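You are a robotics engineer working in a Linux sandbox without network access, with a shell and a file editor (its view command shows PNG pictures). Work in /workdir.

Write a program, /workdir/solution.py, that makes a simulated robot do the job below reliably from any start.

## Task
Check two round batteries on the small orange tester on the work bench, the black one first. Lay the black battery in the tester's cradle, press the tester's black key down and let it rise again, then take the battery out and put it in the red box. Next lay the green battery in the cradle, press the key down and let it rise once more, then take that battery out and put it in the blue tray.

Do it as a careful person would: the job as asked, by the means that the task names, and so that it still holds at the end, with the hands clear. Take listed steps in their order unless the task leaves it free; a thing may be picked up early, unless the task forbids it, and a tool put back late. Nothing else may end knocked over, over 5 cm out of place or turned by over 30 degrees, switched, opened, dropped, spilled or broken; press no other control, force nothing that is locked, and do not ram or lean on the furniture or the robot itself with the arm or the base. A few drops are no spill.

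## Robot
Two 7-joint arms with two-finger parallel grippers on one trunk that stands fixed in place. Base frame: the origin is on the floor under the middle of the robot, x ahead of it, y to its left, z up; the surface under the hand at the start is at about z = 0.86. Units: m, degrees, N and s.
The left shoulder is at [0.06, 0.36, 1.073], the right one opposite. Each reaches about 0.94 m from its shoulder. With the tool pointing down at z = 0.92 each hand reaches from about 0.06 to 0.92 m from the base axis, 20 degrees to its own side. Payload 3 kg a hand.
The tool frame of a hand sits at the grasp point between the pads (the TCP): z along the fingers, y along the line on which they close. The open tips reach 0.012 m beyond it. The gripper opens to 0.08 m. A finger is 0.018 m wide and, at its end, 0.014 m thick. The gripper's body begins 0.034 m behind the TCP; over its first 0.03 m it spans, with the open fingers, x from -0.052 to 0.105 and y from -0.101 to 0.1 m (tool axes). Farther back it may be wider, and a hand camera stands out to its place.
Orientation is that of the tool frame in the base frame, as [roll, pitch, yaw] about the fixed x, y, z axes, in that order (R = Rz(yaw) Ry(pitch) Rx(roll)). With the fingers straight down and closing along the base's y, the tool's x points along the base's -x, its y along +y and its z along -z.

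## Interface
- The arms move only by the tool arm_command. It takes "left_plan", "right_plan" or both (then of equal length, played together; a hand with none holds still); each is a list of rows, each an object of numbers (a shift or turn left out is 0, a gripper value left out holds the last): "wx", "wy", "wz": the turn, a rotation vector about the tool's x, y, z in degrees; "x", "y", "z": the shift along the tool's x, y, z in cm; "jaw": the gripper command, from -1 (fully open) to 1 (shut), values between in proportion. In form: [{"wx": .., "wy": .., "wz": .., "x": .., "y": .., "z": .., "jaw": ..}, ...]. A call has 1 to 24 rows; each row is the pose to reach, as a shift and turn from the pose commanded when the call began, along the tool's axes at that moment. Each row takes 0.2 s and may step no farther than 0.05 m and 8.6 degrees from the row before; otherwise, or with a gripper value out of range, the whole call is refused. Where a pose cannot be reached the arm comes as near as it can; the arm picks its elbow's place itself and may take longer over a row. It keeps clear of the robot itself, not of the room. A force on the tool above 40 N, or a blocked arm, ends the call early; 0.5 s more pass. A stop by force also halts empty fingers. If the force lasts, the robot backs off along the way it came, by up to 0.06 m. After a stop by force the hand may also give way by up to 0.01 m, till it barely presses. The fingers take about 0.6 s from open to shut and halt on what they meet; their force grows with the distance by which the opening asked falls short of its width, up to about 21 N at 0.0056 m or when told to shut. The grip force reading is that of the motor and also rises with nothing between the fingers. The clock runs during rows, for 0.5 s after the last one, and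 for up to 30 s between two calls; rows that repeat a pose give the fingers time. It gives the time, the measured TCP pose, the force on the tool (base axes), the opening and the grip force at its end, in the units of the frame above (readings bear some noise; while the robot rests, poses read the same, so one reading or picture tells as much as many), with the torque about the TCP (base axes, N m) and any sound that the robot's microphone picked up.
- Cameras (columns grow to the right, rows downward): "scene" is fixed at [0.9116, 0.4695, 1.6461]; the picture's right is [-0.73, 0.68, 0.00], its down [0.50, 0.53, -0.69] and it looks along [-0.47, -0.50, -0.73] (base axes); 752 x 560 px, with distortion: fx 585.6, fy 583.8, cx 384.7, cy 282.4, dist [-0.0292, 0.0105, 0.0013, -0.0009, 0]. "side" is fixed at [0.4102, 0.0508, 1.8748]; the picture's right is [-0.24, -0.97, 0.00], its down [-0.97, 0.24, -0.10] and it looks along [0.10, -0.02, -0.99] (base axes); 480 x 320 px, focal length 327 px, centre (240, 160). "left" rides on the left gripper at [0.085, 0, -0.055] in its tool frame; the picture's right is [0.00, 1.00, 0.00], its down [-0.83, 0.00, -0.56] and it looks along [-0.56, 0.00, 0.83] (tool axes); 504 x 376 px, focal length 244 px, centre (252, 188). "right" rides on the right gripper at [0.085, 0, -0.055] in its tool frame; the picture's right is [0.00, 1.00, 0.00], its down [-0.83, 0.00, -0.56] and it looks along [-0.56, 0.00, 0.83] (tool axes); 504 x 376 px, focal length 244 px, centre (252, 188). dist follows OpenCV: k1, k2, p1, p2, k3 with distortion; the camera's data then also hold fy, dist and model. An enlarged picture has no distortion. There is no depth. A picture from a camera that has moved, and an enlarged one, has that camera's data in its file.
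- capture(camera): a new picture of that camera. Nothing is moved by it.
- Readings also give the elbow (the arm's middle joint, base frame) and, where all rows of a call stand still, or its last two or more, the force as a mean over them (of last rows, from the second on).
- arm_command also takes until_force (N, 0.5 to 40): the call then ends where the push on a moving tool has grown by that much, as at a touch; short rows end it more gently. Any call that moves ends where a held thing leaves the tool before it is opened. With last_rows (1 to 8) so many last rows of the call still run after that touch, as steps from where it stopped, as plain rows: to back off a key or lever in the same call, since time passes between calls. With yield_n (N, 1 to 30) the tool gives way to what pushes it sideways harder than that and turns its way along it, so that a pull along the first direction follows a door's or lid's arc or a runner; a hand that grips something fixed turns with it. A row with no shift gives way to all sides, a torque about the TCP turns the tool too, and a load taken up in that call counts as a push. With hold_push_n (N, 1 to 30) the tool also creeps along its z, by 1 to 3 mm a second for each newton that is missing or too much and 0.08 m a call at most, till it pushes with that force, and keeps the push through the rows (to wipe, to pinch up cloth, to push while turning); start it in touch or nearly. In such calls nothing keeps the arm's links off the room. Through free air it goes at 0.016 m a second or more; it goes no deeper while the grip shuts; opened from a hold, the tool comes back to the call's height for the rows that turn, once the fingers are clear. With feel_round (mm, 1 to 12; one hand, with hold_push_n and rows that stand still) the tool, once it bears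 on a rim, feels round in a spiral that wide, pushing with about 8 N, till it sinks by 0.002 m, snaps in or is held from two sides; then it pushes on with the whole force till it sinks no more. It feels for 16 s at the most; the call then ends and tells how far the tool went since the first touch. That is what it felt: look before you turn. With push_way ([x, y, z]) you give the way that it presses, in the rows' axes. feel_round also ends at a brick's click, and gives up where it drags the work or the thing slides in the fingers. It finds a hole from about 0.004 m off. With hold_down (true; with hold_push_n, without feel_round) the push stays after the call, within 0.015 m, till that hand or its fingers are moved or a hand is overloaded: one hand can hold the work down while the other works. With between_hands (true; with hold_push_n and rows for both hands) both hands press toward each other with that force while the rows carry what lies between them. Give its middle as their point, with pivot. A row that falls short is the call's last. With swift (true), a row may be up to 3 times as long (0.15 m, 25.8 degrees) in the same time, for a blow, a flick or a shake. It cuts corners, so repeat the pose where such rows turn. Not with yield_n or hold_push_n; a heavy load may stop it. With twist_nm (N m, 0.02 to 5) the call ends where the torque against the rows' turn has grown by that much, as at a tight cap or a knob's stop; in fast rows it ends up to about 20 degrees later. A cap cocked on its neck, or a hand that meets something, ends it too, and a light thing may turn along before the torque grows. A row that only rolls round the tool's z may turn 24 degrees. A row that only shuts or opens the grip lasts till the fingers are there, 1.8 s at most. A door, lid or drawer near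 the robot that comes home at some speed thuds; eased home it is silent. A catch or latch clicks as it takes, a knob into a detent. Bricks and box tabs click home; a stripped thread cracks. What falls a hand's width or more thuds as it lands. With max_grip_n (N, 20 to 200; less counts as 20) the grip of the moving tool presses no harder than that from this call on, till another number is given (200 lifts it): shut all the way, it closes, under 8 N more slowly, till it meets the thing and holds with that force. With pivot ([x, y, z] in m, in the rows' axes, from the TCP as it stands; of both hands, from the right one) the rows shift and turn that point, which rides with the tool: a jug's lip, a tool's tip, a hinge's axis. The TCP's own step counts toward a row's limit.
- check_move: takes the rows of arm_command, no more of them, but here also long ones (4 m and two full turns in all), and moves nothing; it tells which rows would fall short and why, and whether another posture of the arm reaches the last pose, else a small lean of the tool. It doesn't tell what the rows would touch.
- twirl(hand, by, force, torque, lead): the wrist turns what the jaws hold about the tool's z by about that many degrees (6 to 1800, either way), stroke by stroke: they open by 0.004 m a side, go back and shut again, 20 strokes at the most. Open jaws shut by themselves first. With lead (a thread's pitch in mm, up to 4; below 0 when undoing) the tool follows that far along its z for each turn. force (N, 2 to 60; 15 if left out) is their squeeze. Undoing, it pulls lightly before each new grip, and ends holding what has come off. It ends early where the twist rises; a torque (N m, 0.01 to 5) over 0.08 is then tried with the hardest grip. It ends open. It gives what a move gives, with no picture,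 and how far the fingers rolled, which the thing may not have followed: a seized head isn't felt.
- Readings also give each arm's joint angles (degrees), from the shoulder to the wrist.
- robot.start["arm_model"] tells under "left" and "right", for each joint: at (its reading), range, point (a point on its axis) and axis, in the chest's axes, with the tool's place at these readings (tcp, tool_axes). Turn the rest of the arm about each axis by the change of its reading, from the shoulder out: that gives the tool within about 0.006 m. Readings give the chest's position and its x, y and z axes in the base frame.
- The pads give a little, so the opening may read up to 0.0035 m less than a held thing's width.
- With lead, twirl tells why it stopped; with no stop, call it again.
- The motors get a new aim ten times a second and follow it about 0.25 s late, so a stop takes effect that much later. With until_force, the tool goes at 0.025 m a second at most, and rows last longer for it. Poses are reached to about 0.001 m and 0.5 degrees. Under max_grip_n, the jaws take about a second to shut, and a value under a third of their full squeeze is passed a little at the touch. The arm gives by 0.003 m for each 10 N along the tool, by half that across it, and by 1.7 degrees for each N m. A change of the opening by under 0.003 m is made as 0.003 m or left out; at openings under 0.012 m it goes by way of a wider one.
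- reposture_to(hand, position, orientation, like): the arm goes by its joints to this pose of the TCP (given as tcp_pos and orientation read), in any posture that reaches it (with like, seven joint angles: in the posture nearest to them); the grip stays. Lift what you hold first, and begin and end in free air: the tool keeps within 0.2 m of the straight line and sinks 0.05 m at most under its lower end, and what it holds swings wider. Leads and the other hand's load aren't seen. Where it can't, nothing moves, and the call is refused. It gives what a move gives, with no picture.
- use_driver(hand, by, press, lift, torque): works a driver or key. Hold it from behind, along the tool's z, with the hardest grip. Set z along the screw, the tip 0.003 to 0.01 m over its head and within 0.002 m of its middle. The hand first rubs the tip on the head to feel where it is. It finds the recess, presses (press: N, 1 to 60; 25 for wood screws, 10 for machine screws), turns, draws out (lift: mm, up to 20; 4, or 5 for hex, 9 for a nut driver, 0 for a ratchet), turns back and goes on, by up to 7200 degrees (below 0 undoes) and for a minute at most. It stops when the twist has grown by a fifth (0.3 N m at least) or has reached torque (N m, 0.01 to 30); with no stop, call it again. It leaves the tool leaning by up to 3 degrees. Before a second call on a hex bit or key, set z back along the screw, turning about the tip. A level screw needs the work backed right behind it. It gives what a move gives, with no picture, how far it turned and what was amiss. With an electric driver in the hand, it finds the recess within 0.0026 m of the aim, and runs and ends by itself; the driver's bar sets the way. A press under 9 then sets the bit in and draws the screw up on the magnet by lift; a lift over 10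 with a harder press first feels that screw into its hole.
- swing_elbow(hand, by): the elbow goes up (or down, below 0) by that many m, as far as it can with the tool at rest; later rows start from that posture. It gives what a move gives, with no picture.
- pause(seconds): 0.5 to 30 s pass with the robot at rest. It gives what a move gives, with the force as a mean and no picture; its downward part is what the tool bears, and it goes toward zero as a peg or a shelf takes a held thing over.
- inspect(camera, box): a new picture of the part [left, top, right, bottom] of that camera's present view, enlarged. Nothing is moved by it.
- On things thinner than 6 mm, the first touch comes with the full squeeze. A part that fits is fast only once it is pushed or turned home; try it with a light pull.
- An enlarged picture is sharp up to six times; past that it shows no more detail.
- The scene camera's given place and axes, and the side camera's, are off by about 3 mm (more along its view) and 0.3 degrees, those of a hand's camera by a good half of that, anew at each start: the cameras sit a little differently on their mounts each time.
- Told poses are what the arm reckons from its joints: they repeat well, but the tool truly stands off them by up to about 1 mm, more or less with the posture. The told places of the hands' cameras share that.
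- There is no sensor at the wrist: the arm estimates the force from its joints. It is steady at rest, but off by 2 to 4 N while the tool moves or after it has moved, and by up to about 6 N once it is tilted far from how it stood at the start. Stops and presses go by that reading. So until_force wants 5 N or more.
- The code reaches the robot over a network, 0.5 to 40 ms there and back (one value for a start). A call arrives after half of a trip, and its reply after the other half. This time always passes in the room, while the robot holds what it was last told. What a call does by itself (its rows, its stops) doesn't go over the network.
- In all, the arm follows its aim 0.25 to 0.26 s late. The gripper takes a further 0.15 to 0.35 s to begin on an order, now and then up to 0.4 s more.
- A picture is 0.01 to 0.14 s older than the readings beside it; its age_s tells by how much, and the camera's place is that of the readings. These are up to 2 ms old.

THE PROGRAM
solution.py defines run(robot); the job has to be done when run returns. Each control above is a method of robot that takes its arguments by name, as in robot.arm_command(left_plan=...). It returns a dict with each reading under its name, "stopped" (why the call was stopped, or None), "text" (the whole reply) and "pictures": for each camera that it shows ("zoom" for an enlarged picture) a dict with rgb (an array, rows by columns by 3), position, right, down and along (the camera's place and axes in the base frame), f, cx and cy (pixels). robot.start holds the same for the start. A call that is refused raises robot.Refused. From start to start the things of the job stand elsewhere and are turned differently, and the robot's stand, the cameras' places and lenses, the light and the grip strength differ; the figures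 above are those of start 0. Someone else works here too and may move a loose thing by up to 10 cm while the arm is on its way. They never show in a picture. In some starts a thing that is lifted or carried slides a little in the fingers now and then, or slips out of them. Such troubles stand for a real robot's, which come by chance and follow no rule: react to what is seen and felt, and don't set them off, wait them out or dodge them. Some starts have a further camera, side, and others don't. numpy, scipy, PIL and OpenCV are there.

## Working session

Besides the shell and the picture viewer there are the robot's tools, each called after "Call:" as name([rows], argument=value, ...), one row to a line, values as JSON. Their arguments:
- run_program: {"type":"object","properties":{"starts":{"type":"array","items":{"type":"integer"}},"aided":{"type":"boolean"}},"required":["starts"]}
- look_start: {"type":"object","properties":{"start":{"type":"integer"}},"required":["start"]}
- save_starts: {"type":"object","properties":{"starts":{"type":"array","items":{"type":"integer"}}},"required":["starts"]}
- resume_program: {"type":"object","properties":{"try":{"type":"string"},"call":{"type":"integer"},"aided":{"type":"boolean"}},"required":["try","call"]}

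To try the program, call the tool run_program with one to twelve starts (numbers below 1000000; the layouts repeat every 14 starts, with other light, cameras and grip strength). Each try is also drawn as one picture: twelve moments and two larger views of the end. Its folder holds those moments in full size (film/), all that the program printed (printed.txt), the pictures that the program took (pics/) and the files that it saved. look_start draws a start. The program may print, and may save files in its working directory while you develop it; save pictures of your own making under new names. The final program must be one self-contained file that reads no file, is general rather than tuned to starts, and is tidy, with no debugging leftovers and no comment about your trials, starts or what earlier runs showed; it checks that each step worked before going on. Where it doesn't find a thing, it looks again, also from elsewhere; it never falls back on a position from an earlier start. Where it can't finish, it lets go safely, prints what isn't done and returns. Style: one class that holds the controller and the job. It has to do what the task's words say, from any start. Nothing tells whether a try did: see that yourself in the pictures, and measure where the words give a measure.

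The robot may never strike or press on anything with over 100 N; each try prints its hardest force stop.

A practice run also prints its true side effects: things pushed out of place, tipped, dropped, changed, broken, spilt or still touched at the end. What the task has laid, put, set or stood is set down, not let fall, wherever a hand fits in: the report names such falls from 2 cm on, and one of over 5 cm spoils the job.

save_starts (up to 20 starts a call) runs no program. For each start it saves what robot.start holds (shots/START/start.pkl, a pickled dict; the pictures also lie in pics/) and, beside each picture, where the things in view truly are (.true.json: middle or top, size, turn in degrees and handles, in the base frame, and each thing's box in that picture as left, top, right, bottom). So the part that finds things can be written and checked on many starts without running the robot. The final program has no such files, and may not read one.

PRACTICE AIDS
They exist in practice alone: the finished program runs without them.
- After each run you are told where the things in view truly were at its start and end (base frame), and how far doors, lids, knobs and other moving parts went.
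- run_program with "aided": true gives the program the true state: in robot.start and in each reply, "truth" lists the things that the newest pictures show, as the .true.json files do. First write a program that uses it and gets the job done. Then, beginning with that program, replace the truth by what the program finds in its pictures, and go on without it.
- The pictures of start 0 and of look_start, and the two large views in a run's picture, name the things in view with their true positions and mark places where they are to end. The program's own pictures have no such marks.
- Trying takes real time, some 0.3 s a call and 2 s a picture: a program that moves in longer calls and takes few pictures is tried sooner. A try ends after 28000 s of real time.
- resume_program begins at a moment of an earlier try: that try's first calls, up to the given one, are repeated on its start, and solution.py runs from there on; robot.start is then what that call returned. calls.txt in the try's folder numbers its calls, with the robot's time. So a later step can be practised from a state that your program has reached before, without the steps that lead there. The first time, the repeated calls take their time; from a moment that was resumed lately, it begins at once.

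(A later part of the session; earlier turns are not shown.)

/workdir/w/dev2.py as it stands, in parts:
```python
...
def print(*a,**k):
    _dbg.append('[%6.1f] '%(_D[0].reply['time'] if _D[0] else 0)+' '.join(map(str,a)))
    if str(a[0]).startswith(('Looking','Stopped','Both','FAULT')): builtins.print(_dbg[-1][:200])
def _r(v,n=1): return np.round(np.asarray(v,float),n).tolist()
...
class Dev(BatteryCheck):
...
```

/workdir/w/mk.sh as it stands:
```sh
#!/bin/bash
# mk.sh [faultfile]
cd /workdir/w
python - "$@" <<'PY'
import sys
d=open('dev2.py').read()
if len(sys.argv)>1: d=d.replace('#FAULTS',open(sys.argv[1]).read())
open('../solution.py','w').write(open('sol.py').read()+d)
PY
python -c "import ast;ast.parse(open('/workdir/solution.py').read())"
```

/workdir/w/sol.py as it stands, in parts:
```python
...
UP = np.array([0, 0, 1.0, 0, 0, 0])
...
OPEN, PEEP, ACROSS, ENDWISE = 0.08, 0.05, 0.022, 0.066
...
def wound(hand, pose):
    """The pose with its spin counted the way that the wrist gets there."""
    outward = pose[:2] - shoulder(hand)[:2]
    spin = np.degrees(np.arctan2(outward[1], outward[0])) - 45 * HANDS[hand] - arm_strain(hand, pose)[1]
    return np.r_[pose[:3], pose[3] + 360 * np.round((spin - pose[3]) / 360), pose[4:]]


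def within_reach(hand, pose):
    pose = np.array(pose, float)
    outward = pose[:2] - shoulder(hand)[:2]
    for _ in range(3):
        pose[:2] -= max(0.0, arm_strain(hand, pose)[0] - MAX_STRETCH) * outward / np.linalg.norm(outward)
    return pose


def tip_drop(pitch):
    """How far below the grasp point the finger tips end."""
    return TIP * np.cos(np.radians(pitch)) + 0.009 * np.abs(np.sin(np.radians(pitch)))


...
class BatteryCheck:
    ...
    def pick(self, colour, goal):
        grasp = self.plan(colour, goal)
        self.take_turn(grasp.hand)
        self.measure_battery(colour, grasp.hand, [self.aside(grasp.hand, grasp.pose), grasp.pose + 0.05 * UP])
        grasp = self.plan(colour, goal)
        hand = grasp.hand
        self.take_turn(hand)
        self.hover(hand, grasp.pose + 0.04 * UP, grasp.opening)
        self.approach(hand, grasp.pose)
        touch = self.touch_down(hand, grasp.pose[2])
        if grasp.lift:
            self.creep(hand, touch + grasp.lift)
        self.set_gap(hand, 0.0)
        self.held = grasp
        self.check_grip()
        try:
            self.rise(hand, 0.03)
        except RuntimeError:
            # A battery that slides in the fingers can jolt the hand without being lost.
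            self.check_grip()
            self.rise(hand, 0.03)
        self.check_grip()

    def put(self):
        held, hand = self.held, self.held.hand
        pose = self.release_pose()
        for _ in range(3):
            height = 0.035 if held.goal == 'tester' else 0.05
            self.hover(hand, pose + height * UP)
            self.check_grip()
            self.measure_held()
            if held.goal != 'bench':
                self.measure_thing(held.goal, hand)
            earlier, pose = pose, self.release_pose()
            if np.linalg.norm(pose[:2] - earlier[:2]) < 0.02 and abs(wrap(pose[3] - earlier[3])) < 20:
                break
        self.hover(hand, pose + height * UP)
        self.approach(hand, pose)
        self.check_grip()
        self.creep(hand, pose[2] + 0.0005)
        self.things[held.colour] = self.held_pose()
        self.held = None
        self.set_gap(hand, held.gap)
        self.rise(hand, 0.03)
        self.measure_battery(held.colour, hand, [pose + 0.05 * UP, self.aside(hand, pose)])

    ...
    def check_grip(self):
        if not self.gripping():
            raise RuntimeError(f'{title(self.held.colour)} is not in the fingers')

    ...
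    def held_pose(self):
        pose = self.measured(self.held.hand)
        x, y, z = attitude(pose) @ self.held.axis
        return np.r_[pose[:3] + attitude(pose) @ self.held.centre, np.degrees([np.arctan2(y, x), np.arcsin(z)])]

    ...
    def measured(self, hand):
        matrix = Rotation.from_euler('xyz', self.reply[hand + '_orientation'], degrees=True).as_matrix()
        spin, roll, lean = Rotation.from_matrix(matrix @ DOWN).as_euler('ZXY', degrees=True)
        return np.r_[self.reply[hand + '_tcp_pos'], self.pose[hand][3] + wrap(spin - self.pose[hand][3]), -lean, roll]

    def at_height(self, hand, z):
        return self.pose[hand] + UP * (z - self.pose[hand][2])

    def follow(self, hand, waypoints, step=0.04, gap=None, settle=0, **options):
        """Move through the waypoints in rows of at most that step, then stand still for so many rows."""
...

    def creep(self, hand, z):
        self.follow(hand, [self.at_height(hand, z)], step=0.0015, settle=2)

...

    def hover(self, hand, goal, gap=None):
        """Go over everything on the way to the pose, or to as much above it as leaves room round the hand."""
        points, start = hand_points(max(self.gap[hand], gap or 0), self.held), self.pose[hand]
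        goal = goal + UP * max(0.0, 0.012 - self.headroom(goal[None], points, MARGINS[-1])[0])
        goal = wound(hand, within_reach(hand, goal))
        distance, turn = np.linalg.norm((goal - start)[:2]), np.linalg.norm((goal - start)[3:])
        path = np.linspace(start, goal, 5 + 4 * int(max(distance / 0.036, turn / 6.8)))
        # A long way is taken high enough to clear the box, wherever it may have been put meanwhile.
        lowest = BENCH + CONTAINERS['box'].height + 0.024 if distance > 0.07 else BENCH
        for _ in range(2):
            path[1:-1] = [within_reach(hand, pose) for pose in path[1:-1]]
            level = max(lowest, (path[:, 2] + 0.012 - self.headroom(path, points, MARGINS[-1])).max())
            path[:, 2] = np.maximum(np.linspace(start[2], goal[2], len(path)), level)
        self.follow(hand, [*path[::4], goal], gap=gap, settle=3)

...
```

```bash
cd /workdir && for s in 56 58; do echo == $s; grep -n -B9 -A14 "FORCE.*stopped" runs/017_start$s/dbg.txt | cut -c1-330; done
```

```text
== 56
27-[ 105.4]       display [0.814] [-2.4, 2.4, 8.1] [0.7665, 0.0166, 0.9009, -7.8932, 3.9, 0.0998]
28-[ 108.8]       display [0.962, 0.858] [0.9, 1.0, -0.6] [0.7661, 0.0168, 0.9132, -7.8864, 3.9, 0.1995]
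29-[ 110.8] plan black box -> box left [0.766, 0.057, 0.901, 351.991, 4.0, 0.0] 0.022 0.6 cpu 1.2
30-[ 110.8]    look black left
31-[ 115.2]       see black s 0.45 q 0.87 [0.0, -1.5, -1.3, -0.1, -0.6]
32-[ 115.2]       see black s 0.45 q 0.85 [0.0, -1.4, -1.3, -0.0, -0.6]
33-[ 115.2] plan black box -> box left [0.766, 0.057, 0.901, 351.991, 4.0, 0.0] 0.022 0.6 cpu 1.3
34-[ 126.2]    touch -0.3 [-0.6, 1.4, 4.7]
35-[ 128.0]    gap 0.0 0.0123 [0.5, 2.1, 3.9]
36:[ 129.2]    FORCE [-0.5, 0.5, -1.4] stopped in row 4 (left hand): the force on the tool passed its limit at 40 N (the readings are from after the stop); the commanded pose is now the measured one battery_black [0.765, 0.057, 0.9003, -8.0, 3.8, 0.0]
37-[ 131.4]    release box [0.4495, -0.0901, 0.8816, 319.386, 4.0, 0.0]
38-[ 135.1]       see held s 1.00 q 0.80 [-0.1, -1.2, -0.3, 0.3, -0.2]
39-[ 135.1]       in hand [3.0, -0.0, 11.7] -> [2.9, 0.0, 12.0] gap 0.0123
40-[ 135.1]       see box s 1.00 q 0.83 [0.8, -1.0, -0.4, 0.1, 0.0]
41-[ 135.1]    release box [0.4491, -0.0915, 0.8835, 319.1028, 0.0, 0.0]
42-[ 143.6]    gap 0.022 0.0223 [-0.1, 0.4, -0.1]
43-[ 145.7]    look black left
44-[ 148.8]       see black s 0.12 q 0.88 [-0.0, -1.1, -1.2, -0.1, -0.9]
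45-[ 148.8]       see black s 0.12 q 0.87 [-0.1, -1.1, -1.1, -0.1, -0.9]
46-[ 148.8] plan green tester -> tester left [0.433, 0.259, 0.872, 3.159, 0.0, 0.0] 0.022 0.3 cpu 0.3
47-[ 148.8]    look green left
48-[ 154.2]       see green s 0.90 q 0.98 [-0.5, -0.4, -0.7, -0.3, -0.9]
49-[ 154.2]       see green s 0.90 q 0.98 [-0.5, -0.4, -0.7, -0.3, -0.9]
50-[ 154.2] plan green tester -> tester left [0.433, 0.259, 0.872, 3.722, 0.0, 0.0] 0.022 0.3 cpu 0.3
== 58
24-[ 108.1]       display [] [1.5, 0.3, 1.2] [0.7651, -0.0818, 0.9132, -7.7, -0.0, 0.0]
25-[ 111.5]    heard click
26-[ 111.5]       display [0.814] [-1.0, -0.4, 9.4] [0.7654, -0.0817, 0.9006, -7.6998, 0.1, 0.1]
27-[ 114.8]       display [0.958, 0.846] [2.5, 0.9, 0.5] [0.765, -0.0818, 0.9131, -7.7, -0.0, 0.0]
28-[ 116.7] plan black box -> box right [0.765, -0.041, 0.901, 352.101, 4.0, 0.0] 0.022 0.7 cpu 2.3
29-[ 116.7]    look black right
30-[ 121.9]       see black s 0.38 q 0.97 [-0.6, 1.1, -1.5, -0.2, -0.4]
31-[ 121.9]       see black s 0.38 q 0.97 [-0.6, 1.1, -1.5, -0.2, -0.4]
32-[ 121.9] plan black box -> box right [0.766, -0.041, 0.901, 352.101, 4.0, 0.0] 0.022 0.7 cpu 2.3
33:[ 129.9]    FORCE [-1.5, -0.9, 3.6] stopped in row 8 (right hand): the force on the tool passed its limit at 40 N (the readings are from after the stop); the commanded pose is now the measured one battery_black [0.7651, -0.0415, 0.9006, -7.7, 4.1, 0.0]
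34-[ 129.9] Looking again because the right arm stopped (stopped in row 8 (right hand): the force on the tool passed its limit at 40 N (the readings are from after the stop); the commanded pose is now the measured one).
35-[ 132.5] survey1
36-[ 188.2]       see tester s 0.67 q 1.00 [-0.9, 0.6, 0.3, 0.2, 0.0]
37-[ 188.2]       see box s 0.85 q 0.87 [-0.4, 0.0, -0.7, 0.4, 0.0]
38-[ 188.2]       see tray s 0.87 q 0.98 [0.2, -0.6, 0.1, 0.0, 0.0]
39-[ 188.2]       see black s 0.22 q 0.83 [-1.4, -0.7, 1.3, 0.9, -2.0]
40-[ 188.2]       see green s 0.87 q 0.98 [0.1, 0.4, -0.0, 0.3, -0.7]
41-[ 188.2]    cpu 8.0
42-[ 188.2] plan black box -> box right [0.763, -0.042, 0.9, 352.186, 0.0, 0.0] 0.022 1.0 cpu 3.1
43-[ 188.2]    look black right
44-[ 206.5]       see black s 0.47 q 0.89 [-1.3, -0.2, -0.1, 0.5, -1.8]
45-[ 206.5]       see black s 0.47 q 0.89 [-1.3, 0.0, -0.1, 0.0, -1.8]
46-[ 206.5] plan black box -> box right [0.763, -0.041, 0.9, 352.186, 0.0, 0.0] 0.022 0.3 cpu 2.3
47-[ 218.4]    touch -0.2 [0.8, -0.2, 2.9]
```

```bash
cd /workdir && sed -n 68,84p runs/017_start58/calls.txt | cut -c1-260; echo; sed -n 68,86p runs/017_start56/calls.txt | cut -c1-260; echo; grep -h "touch" runs/01[567]*/dbg.txt | awk '{print $(NF-3), $NF}' | tr -d ']' | sort -n | tr '\n' ';' | cut -c1-1500; grep -l "stopped in" runs/*/dbg.txt runs/*/printed.txt 2>/dev/null
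```

```text
68 114.8 s inspect
69 116.7 s arm_command
70 120.4 s arm_command
71 120.4 s inspect
72 121.9 s arm_command
73 121.9 s inspect
74 125.7 s arm_command
75 127.9 s arm_command
76 129.9 s arm_command
77 132.5 s arm_command
78 133.4 s arm_command
79 137.5 s arm_command
80 141.3 s arm_command
81 141.3 s capture
82 143.7 s arm_command
83 143.7 s capture
84 145.8 s arm_command

68 115.3 s inspect
69 118.2 s arm_command
70 120.3 s arm_command
71 121.5 s arm_command
72 122.6 s arm_command
73 123.7 s arm_command
74 126.2 s arm_command
75 128.0 s arm_command
76 129.2 s arm_command
77 131.4 s arm_command
78 135.1 s arm_command
79 135.1 s inspect
80 135.2 s capture
81 137.0 s arm_command
82 139.7 s arm_command
83 141.8 s arm_command
84 143.6 s arm_command
85 145.7 s arm_command
86 147.2 s arm_command

-0.8 2.7;-0.7 3.1;-0.6 3.9;-0.4 3.1;-0.4 3.7;-0.4 4.0;-0.4 4.8;-0.3 4.6;-0.3 4.7;-0.3 4.9;-0.3 5.7;-0.2 2.3;-0.2 2.9;-0.1 1.2;-0.1 2.5;-0.1 3.1;-0.1 3.6;-0.1 3.6;-0.1 3.7;-0.1 4.5;-0.1 4.9;-0.1 5.0;-0.1 5.4;-0.0 3.8;-0.0 4.1;0.0 3.9;0.0 5.0;0.1 3.8;0.1 4.2;0.1 4.6;0.1 5.0;0.1 5.1;0.1 6.0;0.2 2.1;0.2 2.5;0.2 3.0;0.2 3.3;0.2 3.4;0.2 4.0;0.2 4.3;0.2 4.5;0.2 4.5;0.2 4.6;0.2 4.8;0.2 5.1;0.2 5.3;0.2 5.6;0.2 6.5;0.3 10.1;0.3 3.0;0.3 3.2;0.3 4.3;0.3 4.4;0.3 4.7;0.3 5.1;0.3 5.2;0.3 5.2;0.3 5.7;0.3 6.1;0.3 7.1;0.4 2.3;0.4 3.8;0.4 4.2;0.4 4.8;0.4 5.2;0.4 5.2;0.4 5.4;0.4 5.9;0.4 6.0;0.4 6.1;0.4 6.2;0.4 7.5;0.4 9.0;0.5 3.2;0.5 4.0;0.5 5.0;0.5 5.3;0.5 5.8;0.5 9.4;0.6 4.7;0.6 5.6;0.6 6.1;0.6 6.9;0.6 7.2;0.7 10.3;0.7 5.0;0.8 3.8;0.8 8.0;0.8 8.3;1.0 5.9;1.0 7.8;1.1 7.2;1.1 7.5;1.2 6.7;1.2 6.9;
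runs/011_start9/dbg.txt
runs/016_start54/dbg.txt
runs/017_start56/dbg.txt
runs/017_start58/dbg.txt
runs/004_start0/printed.txt
runs/013_start9/printed.txt
runs/016_start54/printed.txt
runs/017_start58/printed.txt
```

```bash
cd /workdir && grep -B6 "FORCE.*stopped" runs/016_start54/dbg.txt runs/011_start9/dbg.txt | cut -c1-100,200-330 | head -40; cat > w/f_exp1.py <<'EOF'
def _exp(s):
    hand='right'
    base=s.measured(hand); base[5]=0
    z0=0.9006-tip_drop(4.0)
    rng=np.random.default_rng(0)
    s.gap[hand]=ACROSS
    for pitch in (4,0,4,0,2,8):
        out=[]
        for k in range(8):
            p=base.copy(); p[4]=pitch; p[2]=z0+tip_drop(pitch)
            p[:2]+=rng.uniform(-0.0007,0.0007,2)*(k>0)
            try:
                s.follow(hand,[p+0.005*UP],step=0.01,settle=2)
                s.creep(hand,p[2]-0.002)
                out.append(s.reply[hand+'_ft_force'][2])
                s.creep(hand,p[2]+0.005)
            except RuntimeError as e:
                out.append('STOP'+str(e)[32:40]); s.creep(hand,p[2]+0.005)
        print('FAULT pitch',pitch,out)
Dev.run=_exp
EOF
bash w/mk.sh f_exp1.py
```

```text
runs/016_start54/dbg.txt-[ 255.1] plan green tray -> tray right [0.766, -0.042, 0.9, 352.037, 0.0, 0
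runs/016_start54/dbg.txt-[ 255.1]    look green right
runs/016_start54/dbg.txt-[ 264.9]       see green s 0.75 q 1.00 [-1.0, -0.0, 1.5, 0.0, -1.4]
runs/016_start54/dbg.txt-[ 264.9] plan green tray -> tray right [0.765, -0.042, 0.9, 352.037, 0.0, 0
runs/016_start54/dbg.txt-[ 281.4]    touch 1.2 [-2.1, 0.6, 6.9]
runs/016_start54/dbg.txt-[ 282.9]    gap 0.0 0.0122 [-1.6, -0.1, 7.0]
runs/016_start54/dbg.txt:[ 284.3]    FORCE [-0.3, 0.8, 0.2] stopped in row 5 (right hand): the force now the measured one battery_green [0.7643, -0.042, 0.9011, -8.0003, 0.2, -0.1]
runs/016_start54/dbg.txt-[ 284.3] Looking again because the right arm stopped (stopped in row 5 (rige commanded pose is now the measured one).
runs/016_start54/dbg.txt-[ 286.9] survey1
runs/016_start54/dbg.txt-[ 343.1]    heard thud
runs/016_start54/dbg.txt:[ 343.1]    FORCE [1.2, 1.2, -0.1] stopped in row 13 (right hand): the held.8927, -2.1, 0.1999]
```

Call:
resume_program(try="017_start58", call=75, aided=true)

```text
start 58: the program ran to its end; ended at 239 s after 69 calls; force stops 5, the hardest at 40 N; side effects: none; picture: runs/018_start58/film.png
truly, at the start (base frame, m): battery middle [0.557, 0.113, 0.867], turned 116.0 degrees; battery tester cradle top [0.765, -0.042, 0.882], turned -98.0 degrees; battery test button middle [0.765, -0.082, 0.888], slid to -0.0 (shut 0.0, open 0.003); spent battery box middle [0.589, -0.138, 0.882], turned -34.0 degrees; rechargeable battery middle [0.457, 0.088, 0.867], turned 127.0 degrees; battery tray top [0.67, 0.1, 0.863], turned -90.0 degrees; label word dial middle [0.808, -0.204, 0.927], turned to -0.0 degrees (shut -60.0, open 60.0); print button middle [0.8, -0.268, 0.919], slid to -0.0 (shut 0.0, open 0.003); soap scrap middle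 [0.66, -0.39, 0.868], turned 98.0 degrees; rechargeable battery middle [0.67, 0.145, 0.87], turned -174.0 degrees; toothbrush middle [0.63, 0.302, 0.867], turned 94.0 degrees; rechargeable battery middle [0.67, 0.1, 0.87], turned -177.0 degrees; uv steriliser start button middle [0.797, 0.225, 0.934], slid to -0.0 (shut 0.0, open 0.003); baby soother middle [0.71, 0.235, 0.878], turned 110.0 degrees; battery tray middle [0.67, 0.1, 0.868], turned -90.0 degrees; battery tester middle [0.75, -0.06, 0.875], turned -98.0 degrees
truly, at the end (base frame, m): battery middle [0.764, -0.041, 0.889], turned -6.0 degrees; battery tester cradle top [0.765, -0.042, 0.882], turned -98.0 degrees; battery test button middle [0.765, -0.082, 0.888], slid to -0.0 (shut 0.0, open 0.003); spent battery box middle [0.589, -0.138, 0.882], turned -34.0 degrees; rechargeable battery middle [0.457, 0.088, 0.867], turned 127.0 degrees; battery tray top [0.67, 0.1, 0.863], turned -90.0 degrees; battery tester middle [0.75, -0.06, 0.875], turned -98.0 degrees; battery charger middle [0.85, 0.085, 0.876], turned -90.0 degrees; label word dial middle [0.808, -0.204, 0.927], turned to -0.0 degrees (shut -60.0, open 60.0); rechargeable battery middle [0.67, 0.1, 0.87], turned -177.0 degrees; battery tray middle [0.67, 0.1, 0.868], turned -90.0 degrees; label printer middle [0.86, -0.217, 0.889], turned -90.0 degrees; rechargeable battery middle [0.67, 0.145, 0.87], turned -174.0 degrees; print button middle [0.8, -0.268, 0.919], slid to -0.0 (shut 0.0, open 0.003); label printer lid middle [0.898, -0.23, 0.923], turned to -0.0 degrees (shut 0.0, open 105.0); uv steriliser start button middle [0.797, 0.225, 0.934], slid to -0.0 (shut 0.0, open 0.003)
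truly, parts that move: battery test button slides from 0 (shut) to 3 (open) mm: -0 at the start, -0 to 3 on the way, -0 at the end; label word dial turns from -60 (shut) to 60 (open) degrees: -0 at the start, -0 to -0 on the way, -0 at the end; print button slides from 0 (shut) to 3 (open) mm: -0 at the start, -0 to -0 on the way, -0 at the end; uv steriliser start button slides from 0 (shut) to 3 (open) mm: -0 at the start, -0 to -0 on the way, -0 at the end; uv steriliser lid turns from 0 (shut) to 105 (open) degrees: -0 at the start, -0 to -0 on the way, -0 at the end; ultrasonic cleaner start button slides from 0 (shut) to 3 (open) mm: -0 at the start, -0 to -0 on the way, -0 at the end; label printer lid turns from 0 (shut) to 105 (open) degrees: -0 at the start, -0 to -0 on the way, -0 at the end; press ram slides from 0 (shut) to 80 (open) mm: -0 at the start, -0 to -0 on the way, -0 at the end
[ 169.1] FAULT pitch 4 [4.9, 4.3, 8.4, 2.8, 2.2, 5.2, 'STOPn row 6 ', 4.1, 'STOPn row 2 ']
[ 208.5] FAULT pitch 0 [4.3, 4.8, 3.7, 4.3, 3.6, 3.9, 4.8, 3.5]
FAILED follow
    raise RuntimeError(f"the {hand} arm stopped ({self.reply['stopped'] or 'out of reach'})")
RuntimeError: the right arm stopped (stopped in row 2 (right hand): the force on the tool passed its limit at 40 N (the readings are from after the stop); the commanded pose is now the measured one)
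```

```bash
cd /workdir && grep -oh "passed its limit at [0-9]* N" -r runs/*/printed.txt runs/*/dbg.txt | sort | uniq -c; grep "FORCE" runs/018_start58/dbg.txt | cut -c1-70,230-330; ls runs/018_start58; cat > w/f_exp1.py <<'EOF'
def _exp(s):
    hand='right'
    base=s.measured(hand); base[5]=0
    z0=0.9006-tip_drop(4.0)
    rng=np.random.default_rng(0)
    def up(z):
        n=0
        while True:
            try: s.creep(hand,z); return n
            except RuntimeError: n+=1
    for pitch,spin,gap,roll in ((4,0,.022,0),(4,2,.022,0),(4,0,.017,0),(8,0,.022,0),(0,0,.022,0),(0,2,.022,0),(4,0,.022,1),(16,0,.022,0)):
        out=[]
        for k in range(12):
            p=base.copy(); p[4]=pitch; p[2]=z0+tip_drop(pitch); p[3]+=spin; p[5]=roll
            p[:2]+=rng.uniform(-0.0007,0.0007,2)*(k>0)
            s.follow(hand,[p+0.005*UP],step=0.01,settle=2+2*(k==0),gap=gap)
            try:
                s.creep(hand,p[2]-0.002)
                out.append(s.reply[hand+'_ft_force'][2])
            except RuntimeError as e:
                out.append('D')
            out+=['U']*up(p[2]+0.005)
        print('FAULT',(pitch,spin,gap,roll),out)
Dev.run=_exp
EOF
bash w/mk.sh f_exp1.py
```

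```text
     18 passed its limit at 40 N
[ 161.8]    FORCE [1.3, 0.1, 1.0] stopped in row 6 (right hand): the f7, 4.1, 0.0]
[ 167.4]    FORCE [1.7, 1.6, 2.3] stopped in row 2 (right hand): the f7, 4.1, 0.0]
[ 232.3]    FORCE [1.3, -1.4, 0.0] stopped in row 3 (right hand): the .693, 4.0, 0.0998]
[ 238.0]    FORCE [0.2, 1.1, 7.6] stopped in row 3 (right hand): the f.7, 4.0, 0.0]
[ 238.8]    FORCE [0.6, 1.0, 0.9] stopped in row 2 (right hand): the f7, 4.0, 0.0]
calls.txt
dbg.txt
film
film.png
log.pkl
maps.pkl
printed.txt
solution.py
```

Call:
resume_program(try="017_start58", call=75, aided=true)

```text
start 58: the program ran to its end; ended at 606 s after 290 calls; force stops 4, the hardest at 40 N; side effects: none; picture: runs/019_start58/film.png
truly, at the start (base frame, m): battery middle [0.557, 0.113, 0.867], turned 116.0 degrees; battery tester cradle top [0.765, -0.042, 0.882], turned -98.0 degrees; battery test button middle [0.765, -0.082, 0.888], slid to -0.0 (shut 0.0, open 0.003); spent battery box middle [0.589, -0.138, 0.882], turned -34.0 degrees; rechargeable battery middle [0.457, 0.088, 0.867], turned 127.0 degrees; battery tray top [0.67, 0.1, 0.863], turned -90.0 degrees; label word dial middle [0.808, -0.204, 0.927], turned to -0.0 degrees (shut -60.0, open 60.0); print button middle [0.8, -0.268, 0.919], slid to -0.0 (shut 0.0, open 0.003); soap scrap middle [0.66, -0.39, 0.868], turned 98.0 degrees; rechargeable battery middle [0.67, 0.145, 0.87], turned -174.0 degrees; toothbrush middle [0.63, 0.302, 0.867], turned 94.0 degrees; rechargeable battery middle [0.67, 0.1, 0.87], turned -177.0 degrees; uv steriliser start button middle [0.797, 0.225, 0.934], slid to -0.0 (shut 0.0, open 0.003); baby soother middle [0.71, 0.235, 0.878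], turned 110.0 degrees; battery tray middle [0.67, 0.1, 0.868], turned -90.0 degrees; battery tester middle [0.75, -0.06, 0.875], turned -98.0 degrees
truly, at the end (base frame, m): battery middle [0.764, -0.04, 0.889], turned -8.0 degrees; battery tester cradle top [0.765, -0.042, 0.882], turned -98.0 degrees; battery test button middle [0.765, -0.082, 0.888], slid to -0.0 (shut 0.0, open 0.003); spent battery box middle [0.589, -0.138, 0.882], turned -34.0 degrees; rechargeable battery middle [0.457, 0.088, 0.867], turned 127.0 degrees; battery tray top [0.67, 0.1, 0.863], turned -90.0 degrees; battery tester middle [0.75, -0.06, 0.875], turned -98.0 degrees; battery charger middle [0.85, 0.085, 0.876], turned -90.0 degrees; label word dial middle [0.808, -0.204, 0.927], turned to -0.0 degrees (shut -60.0, open 60.0); rechargeable battery middle [0.67, 0.1, 0.87], turned -177.0 degrees; battery tray middle [0.67, 0.1, 0.868], turned -90.0 degrees; label printer middle [0.86, -0.217, 0.889], turned -90.0 degrees; rechargeable battery middle [0.67, 0.145, 0.87], turned -174.0 degrees; print button middle [0.8, -0.268, 0.919], slid to -0.0 (shut 0.0, open 0.003); label printer lid middle [0.898, -0.23, 0.923], turned to -0.0 degrees (shut 0.0, open 105.0); uv steriliser start button middle [0.797, 0.225, 0.934], slid to -0.0 (shut 0.0, open 0.003)
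truly, parts that move: battery test button slides from 0 (shut) to 3 (open) mm: -0 at the start, -0 to -0 on the way, -0 at the end; label word dial turns from -60 (shut) to 60 (open) degrees: -0 at the start, -0 to -0 on the way, -0 at the end; print button slides from 0 (shut) to 3 (open) mm: -0 at the start, -0 to -0 on the way, -0 at the end; uv steriliser start button slides from 0 (shut) to 3 (open) mm: -0 at the start, -0 to -0 on the way, -0 at the end; label printer lid turns from 0 (shut) to 105 (open) degrees: -0 at the start, -0 to -0 on the way, -0 at the end
[ 188.7] FAULT (4, 0, 0.022, 0) [4.0, 'U', 4.1, 4.8, 4.1, 2.9, 6.6, 4.4, 'U', 'D', 4.7, 5.0, 4.4, 4.1]
[ 248.4] FAULT (4, 2, 0.022, 0) [4.9, 4.0, 5.4, 4.5, 3.7, 5.7, 4.5, 11.3, 3.5, 4.7, 3.6, 4.5]
[ 308.2] FAULT (4, 0, 0.017, 0) [4.0, 9.4, 2.9, 4.9, 3.5, 3.8, 5.0, 5.4, 4.0, 3.1, 3.7, 5.3]
[ 367.9] FAULT (8, 0, 0.022, 0) [2.9, 5.1, 4.5, 8.2, 3.1, 3.8, 3.1, 3.9, 3.5, 6.2, 4.9, 4.5]
[ 427.7] FAULT (0, 0, 0.022, 0) [3.8, 4.0, 5.2, 6.3, 4.6, 3.3, 3.8, 2.8, 3.1, 3.6, 3.1, 4.6]
[ 487.3] FAULT (0, 2, 0.022, 0) [4.2, 3.9, 4.6, 3.7, 3.8, 3.5, 3.8, 3.4, 4.6, 5.9, 4.0, 4.6]
[ 546.8] FAULT (4, 0, 0.022, 1) [4.1, 4.7, 5.3, 6.2, 5.3, 5.1, 4.4, 4.0, 5.4, 4.3, 4.3, 4.5]
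[ 606.1] FAULT (16, 0, 0.022, 0) [5.5, 4.2, 3.8, 'D', 10.2, 5.4, 5.4, 4.7, 4.1, 4.4, 4.4, 5.9]
```

```bash
cd /workdir && python - <<'EOF'
p='w/sol.py'; s=open(p).read()
old=s[s.index("        try:\n            self.rise(hand, 0.03)\n        except RuntimeError:"):s.index("    def put(self):")]
s=s.replace(old,"        self.rise(hand, 0.03)\n        self.check_grip()\n\n")
old=s[s.index("    def creep(self, hand, z):"):s.index("    def hover(self, hand, goal, gap=None):")]
new='''    def creep(self, hand, z, tries=3):
        """Go up or down slowly. In light touch a brief jolt can stop the arm, so it gets a few tries."""
        try:
            self.follow(hand, [self.at_height(hand, z)], step=0.0015, settle=2)
        except RuntimeError:
            if tries == 1:
                raise
            self.creep(hand, z, tries - 1)

    def rise(self, hand, by):
        """Go up, gently at first."""
        start = self.pose[hand]
        self.creep(hand, start[2] + 0.0075)
        self.follow(hand, [within_reach(hand, self.at_height(hand, start[2] + by))], step=0.01)

'''
s=s.replace(old,new)
open(p,'w').write(s)
EOF
cat > w/f_slip.py <<'EOF'
_hover=Dev.hover
def _drop(s,hand):
    s.follow(hand,[],gap=0.03,settle=4); s.follow(hand,[],gap=0.0,settle=6)
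def hover(s,hand,goal,gap=None):
    if not hasattr(s,'fault'):
        rng=np.random.default_rng(int(s.robot.start['pictures']['scene']['rgb'].sum()))
        s.fault=dict(zip([('black','tester'),('black','box'),('green','tester'),('green','tray')],rng.choice([-1,0.3,0.6,0.8,1.0,1.0],4)))
        print('FAULT plan',list(map(float,s.fault.values())))
    f=s.fault.pop((s.held.colour,s.held.goal),-1) if s.held else -1
    if f>0:
        g=wound(hand,goal); mid=s.pose[hand]+f*(g-s.pose[hand])
        if f<1: mid[2]=max(mid[2],0.93)
        _hover(s,hand,mid,gap); print('FAULT drop',s.held.colour,s.held.goal,f,_r(s.held_pose(),3)); _drop(s,hand)
    _hover(s,hand,goal,gap)
Dev.hover=hover
EOF
bash w/mk.sh f_slip.py
```

```text
(no output)
```

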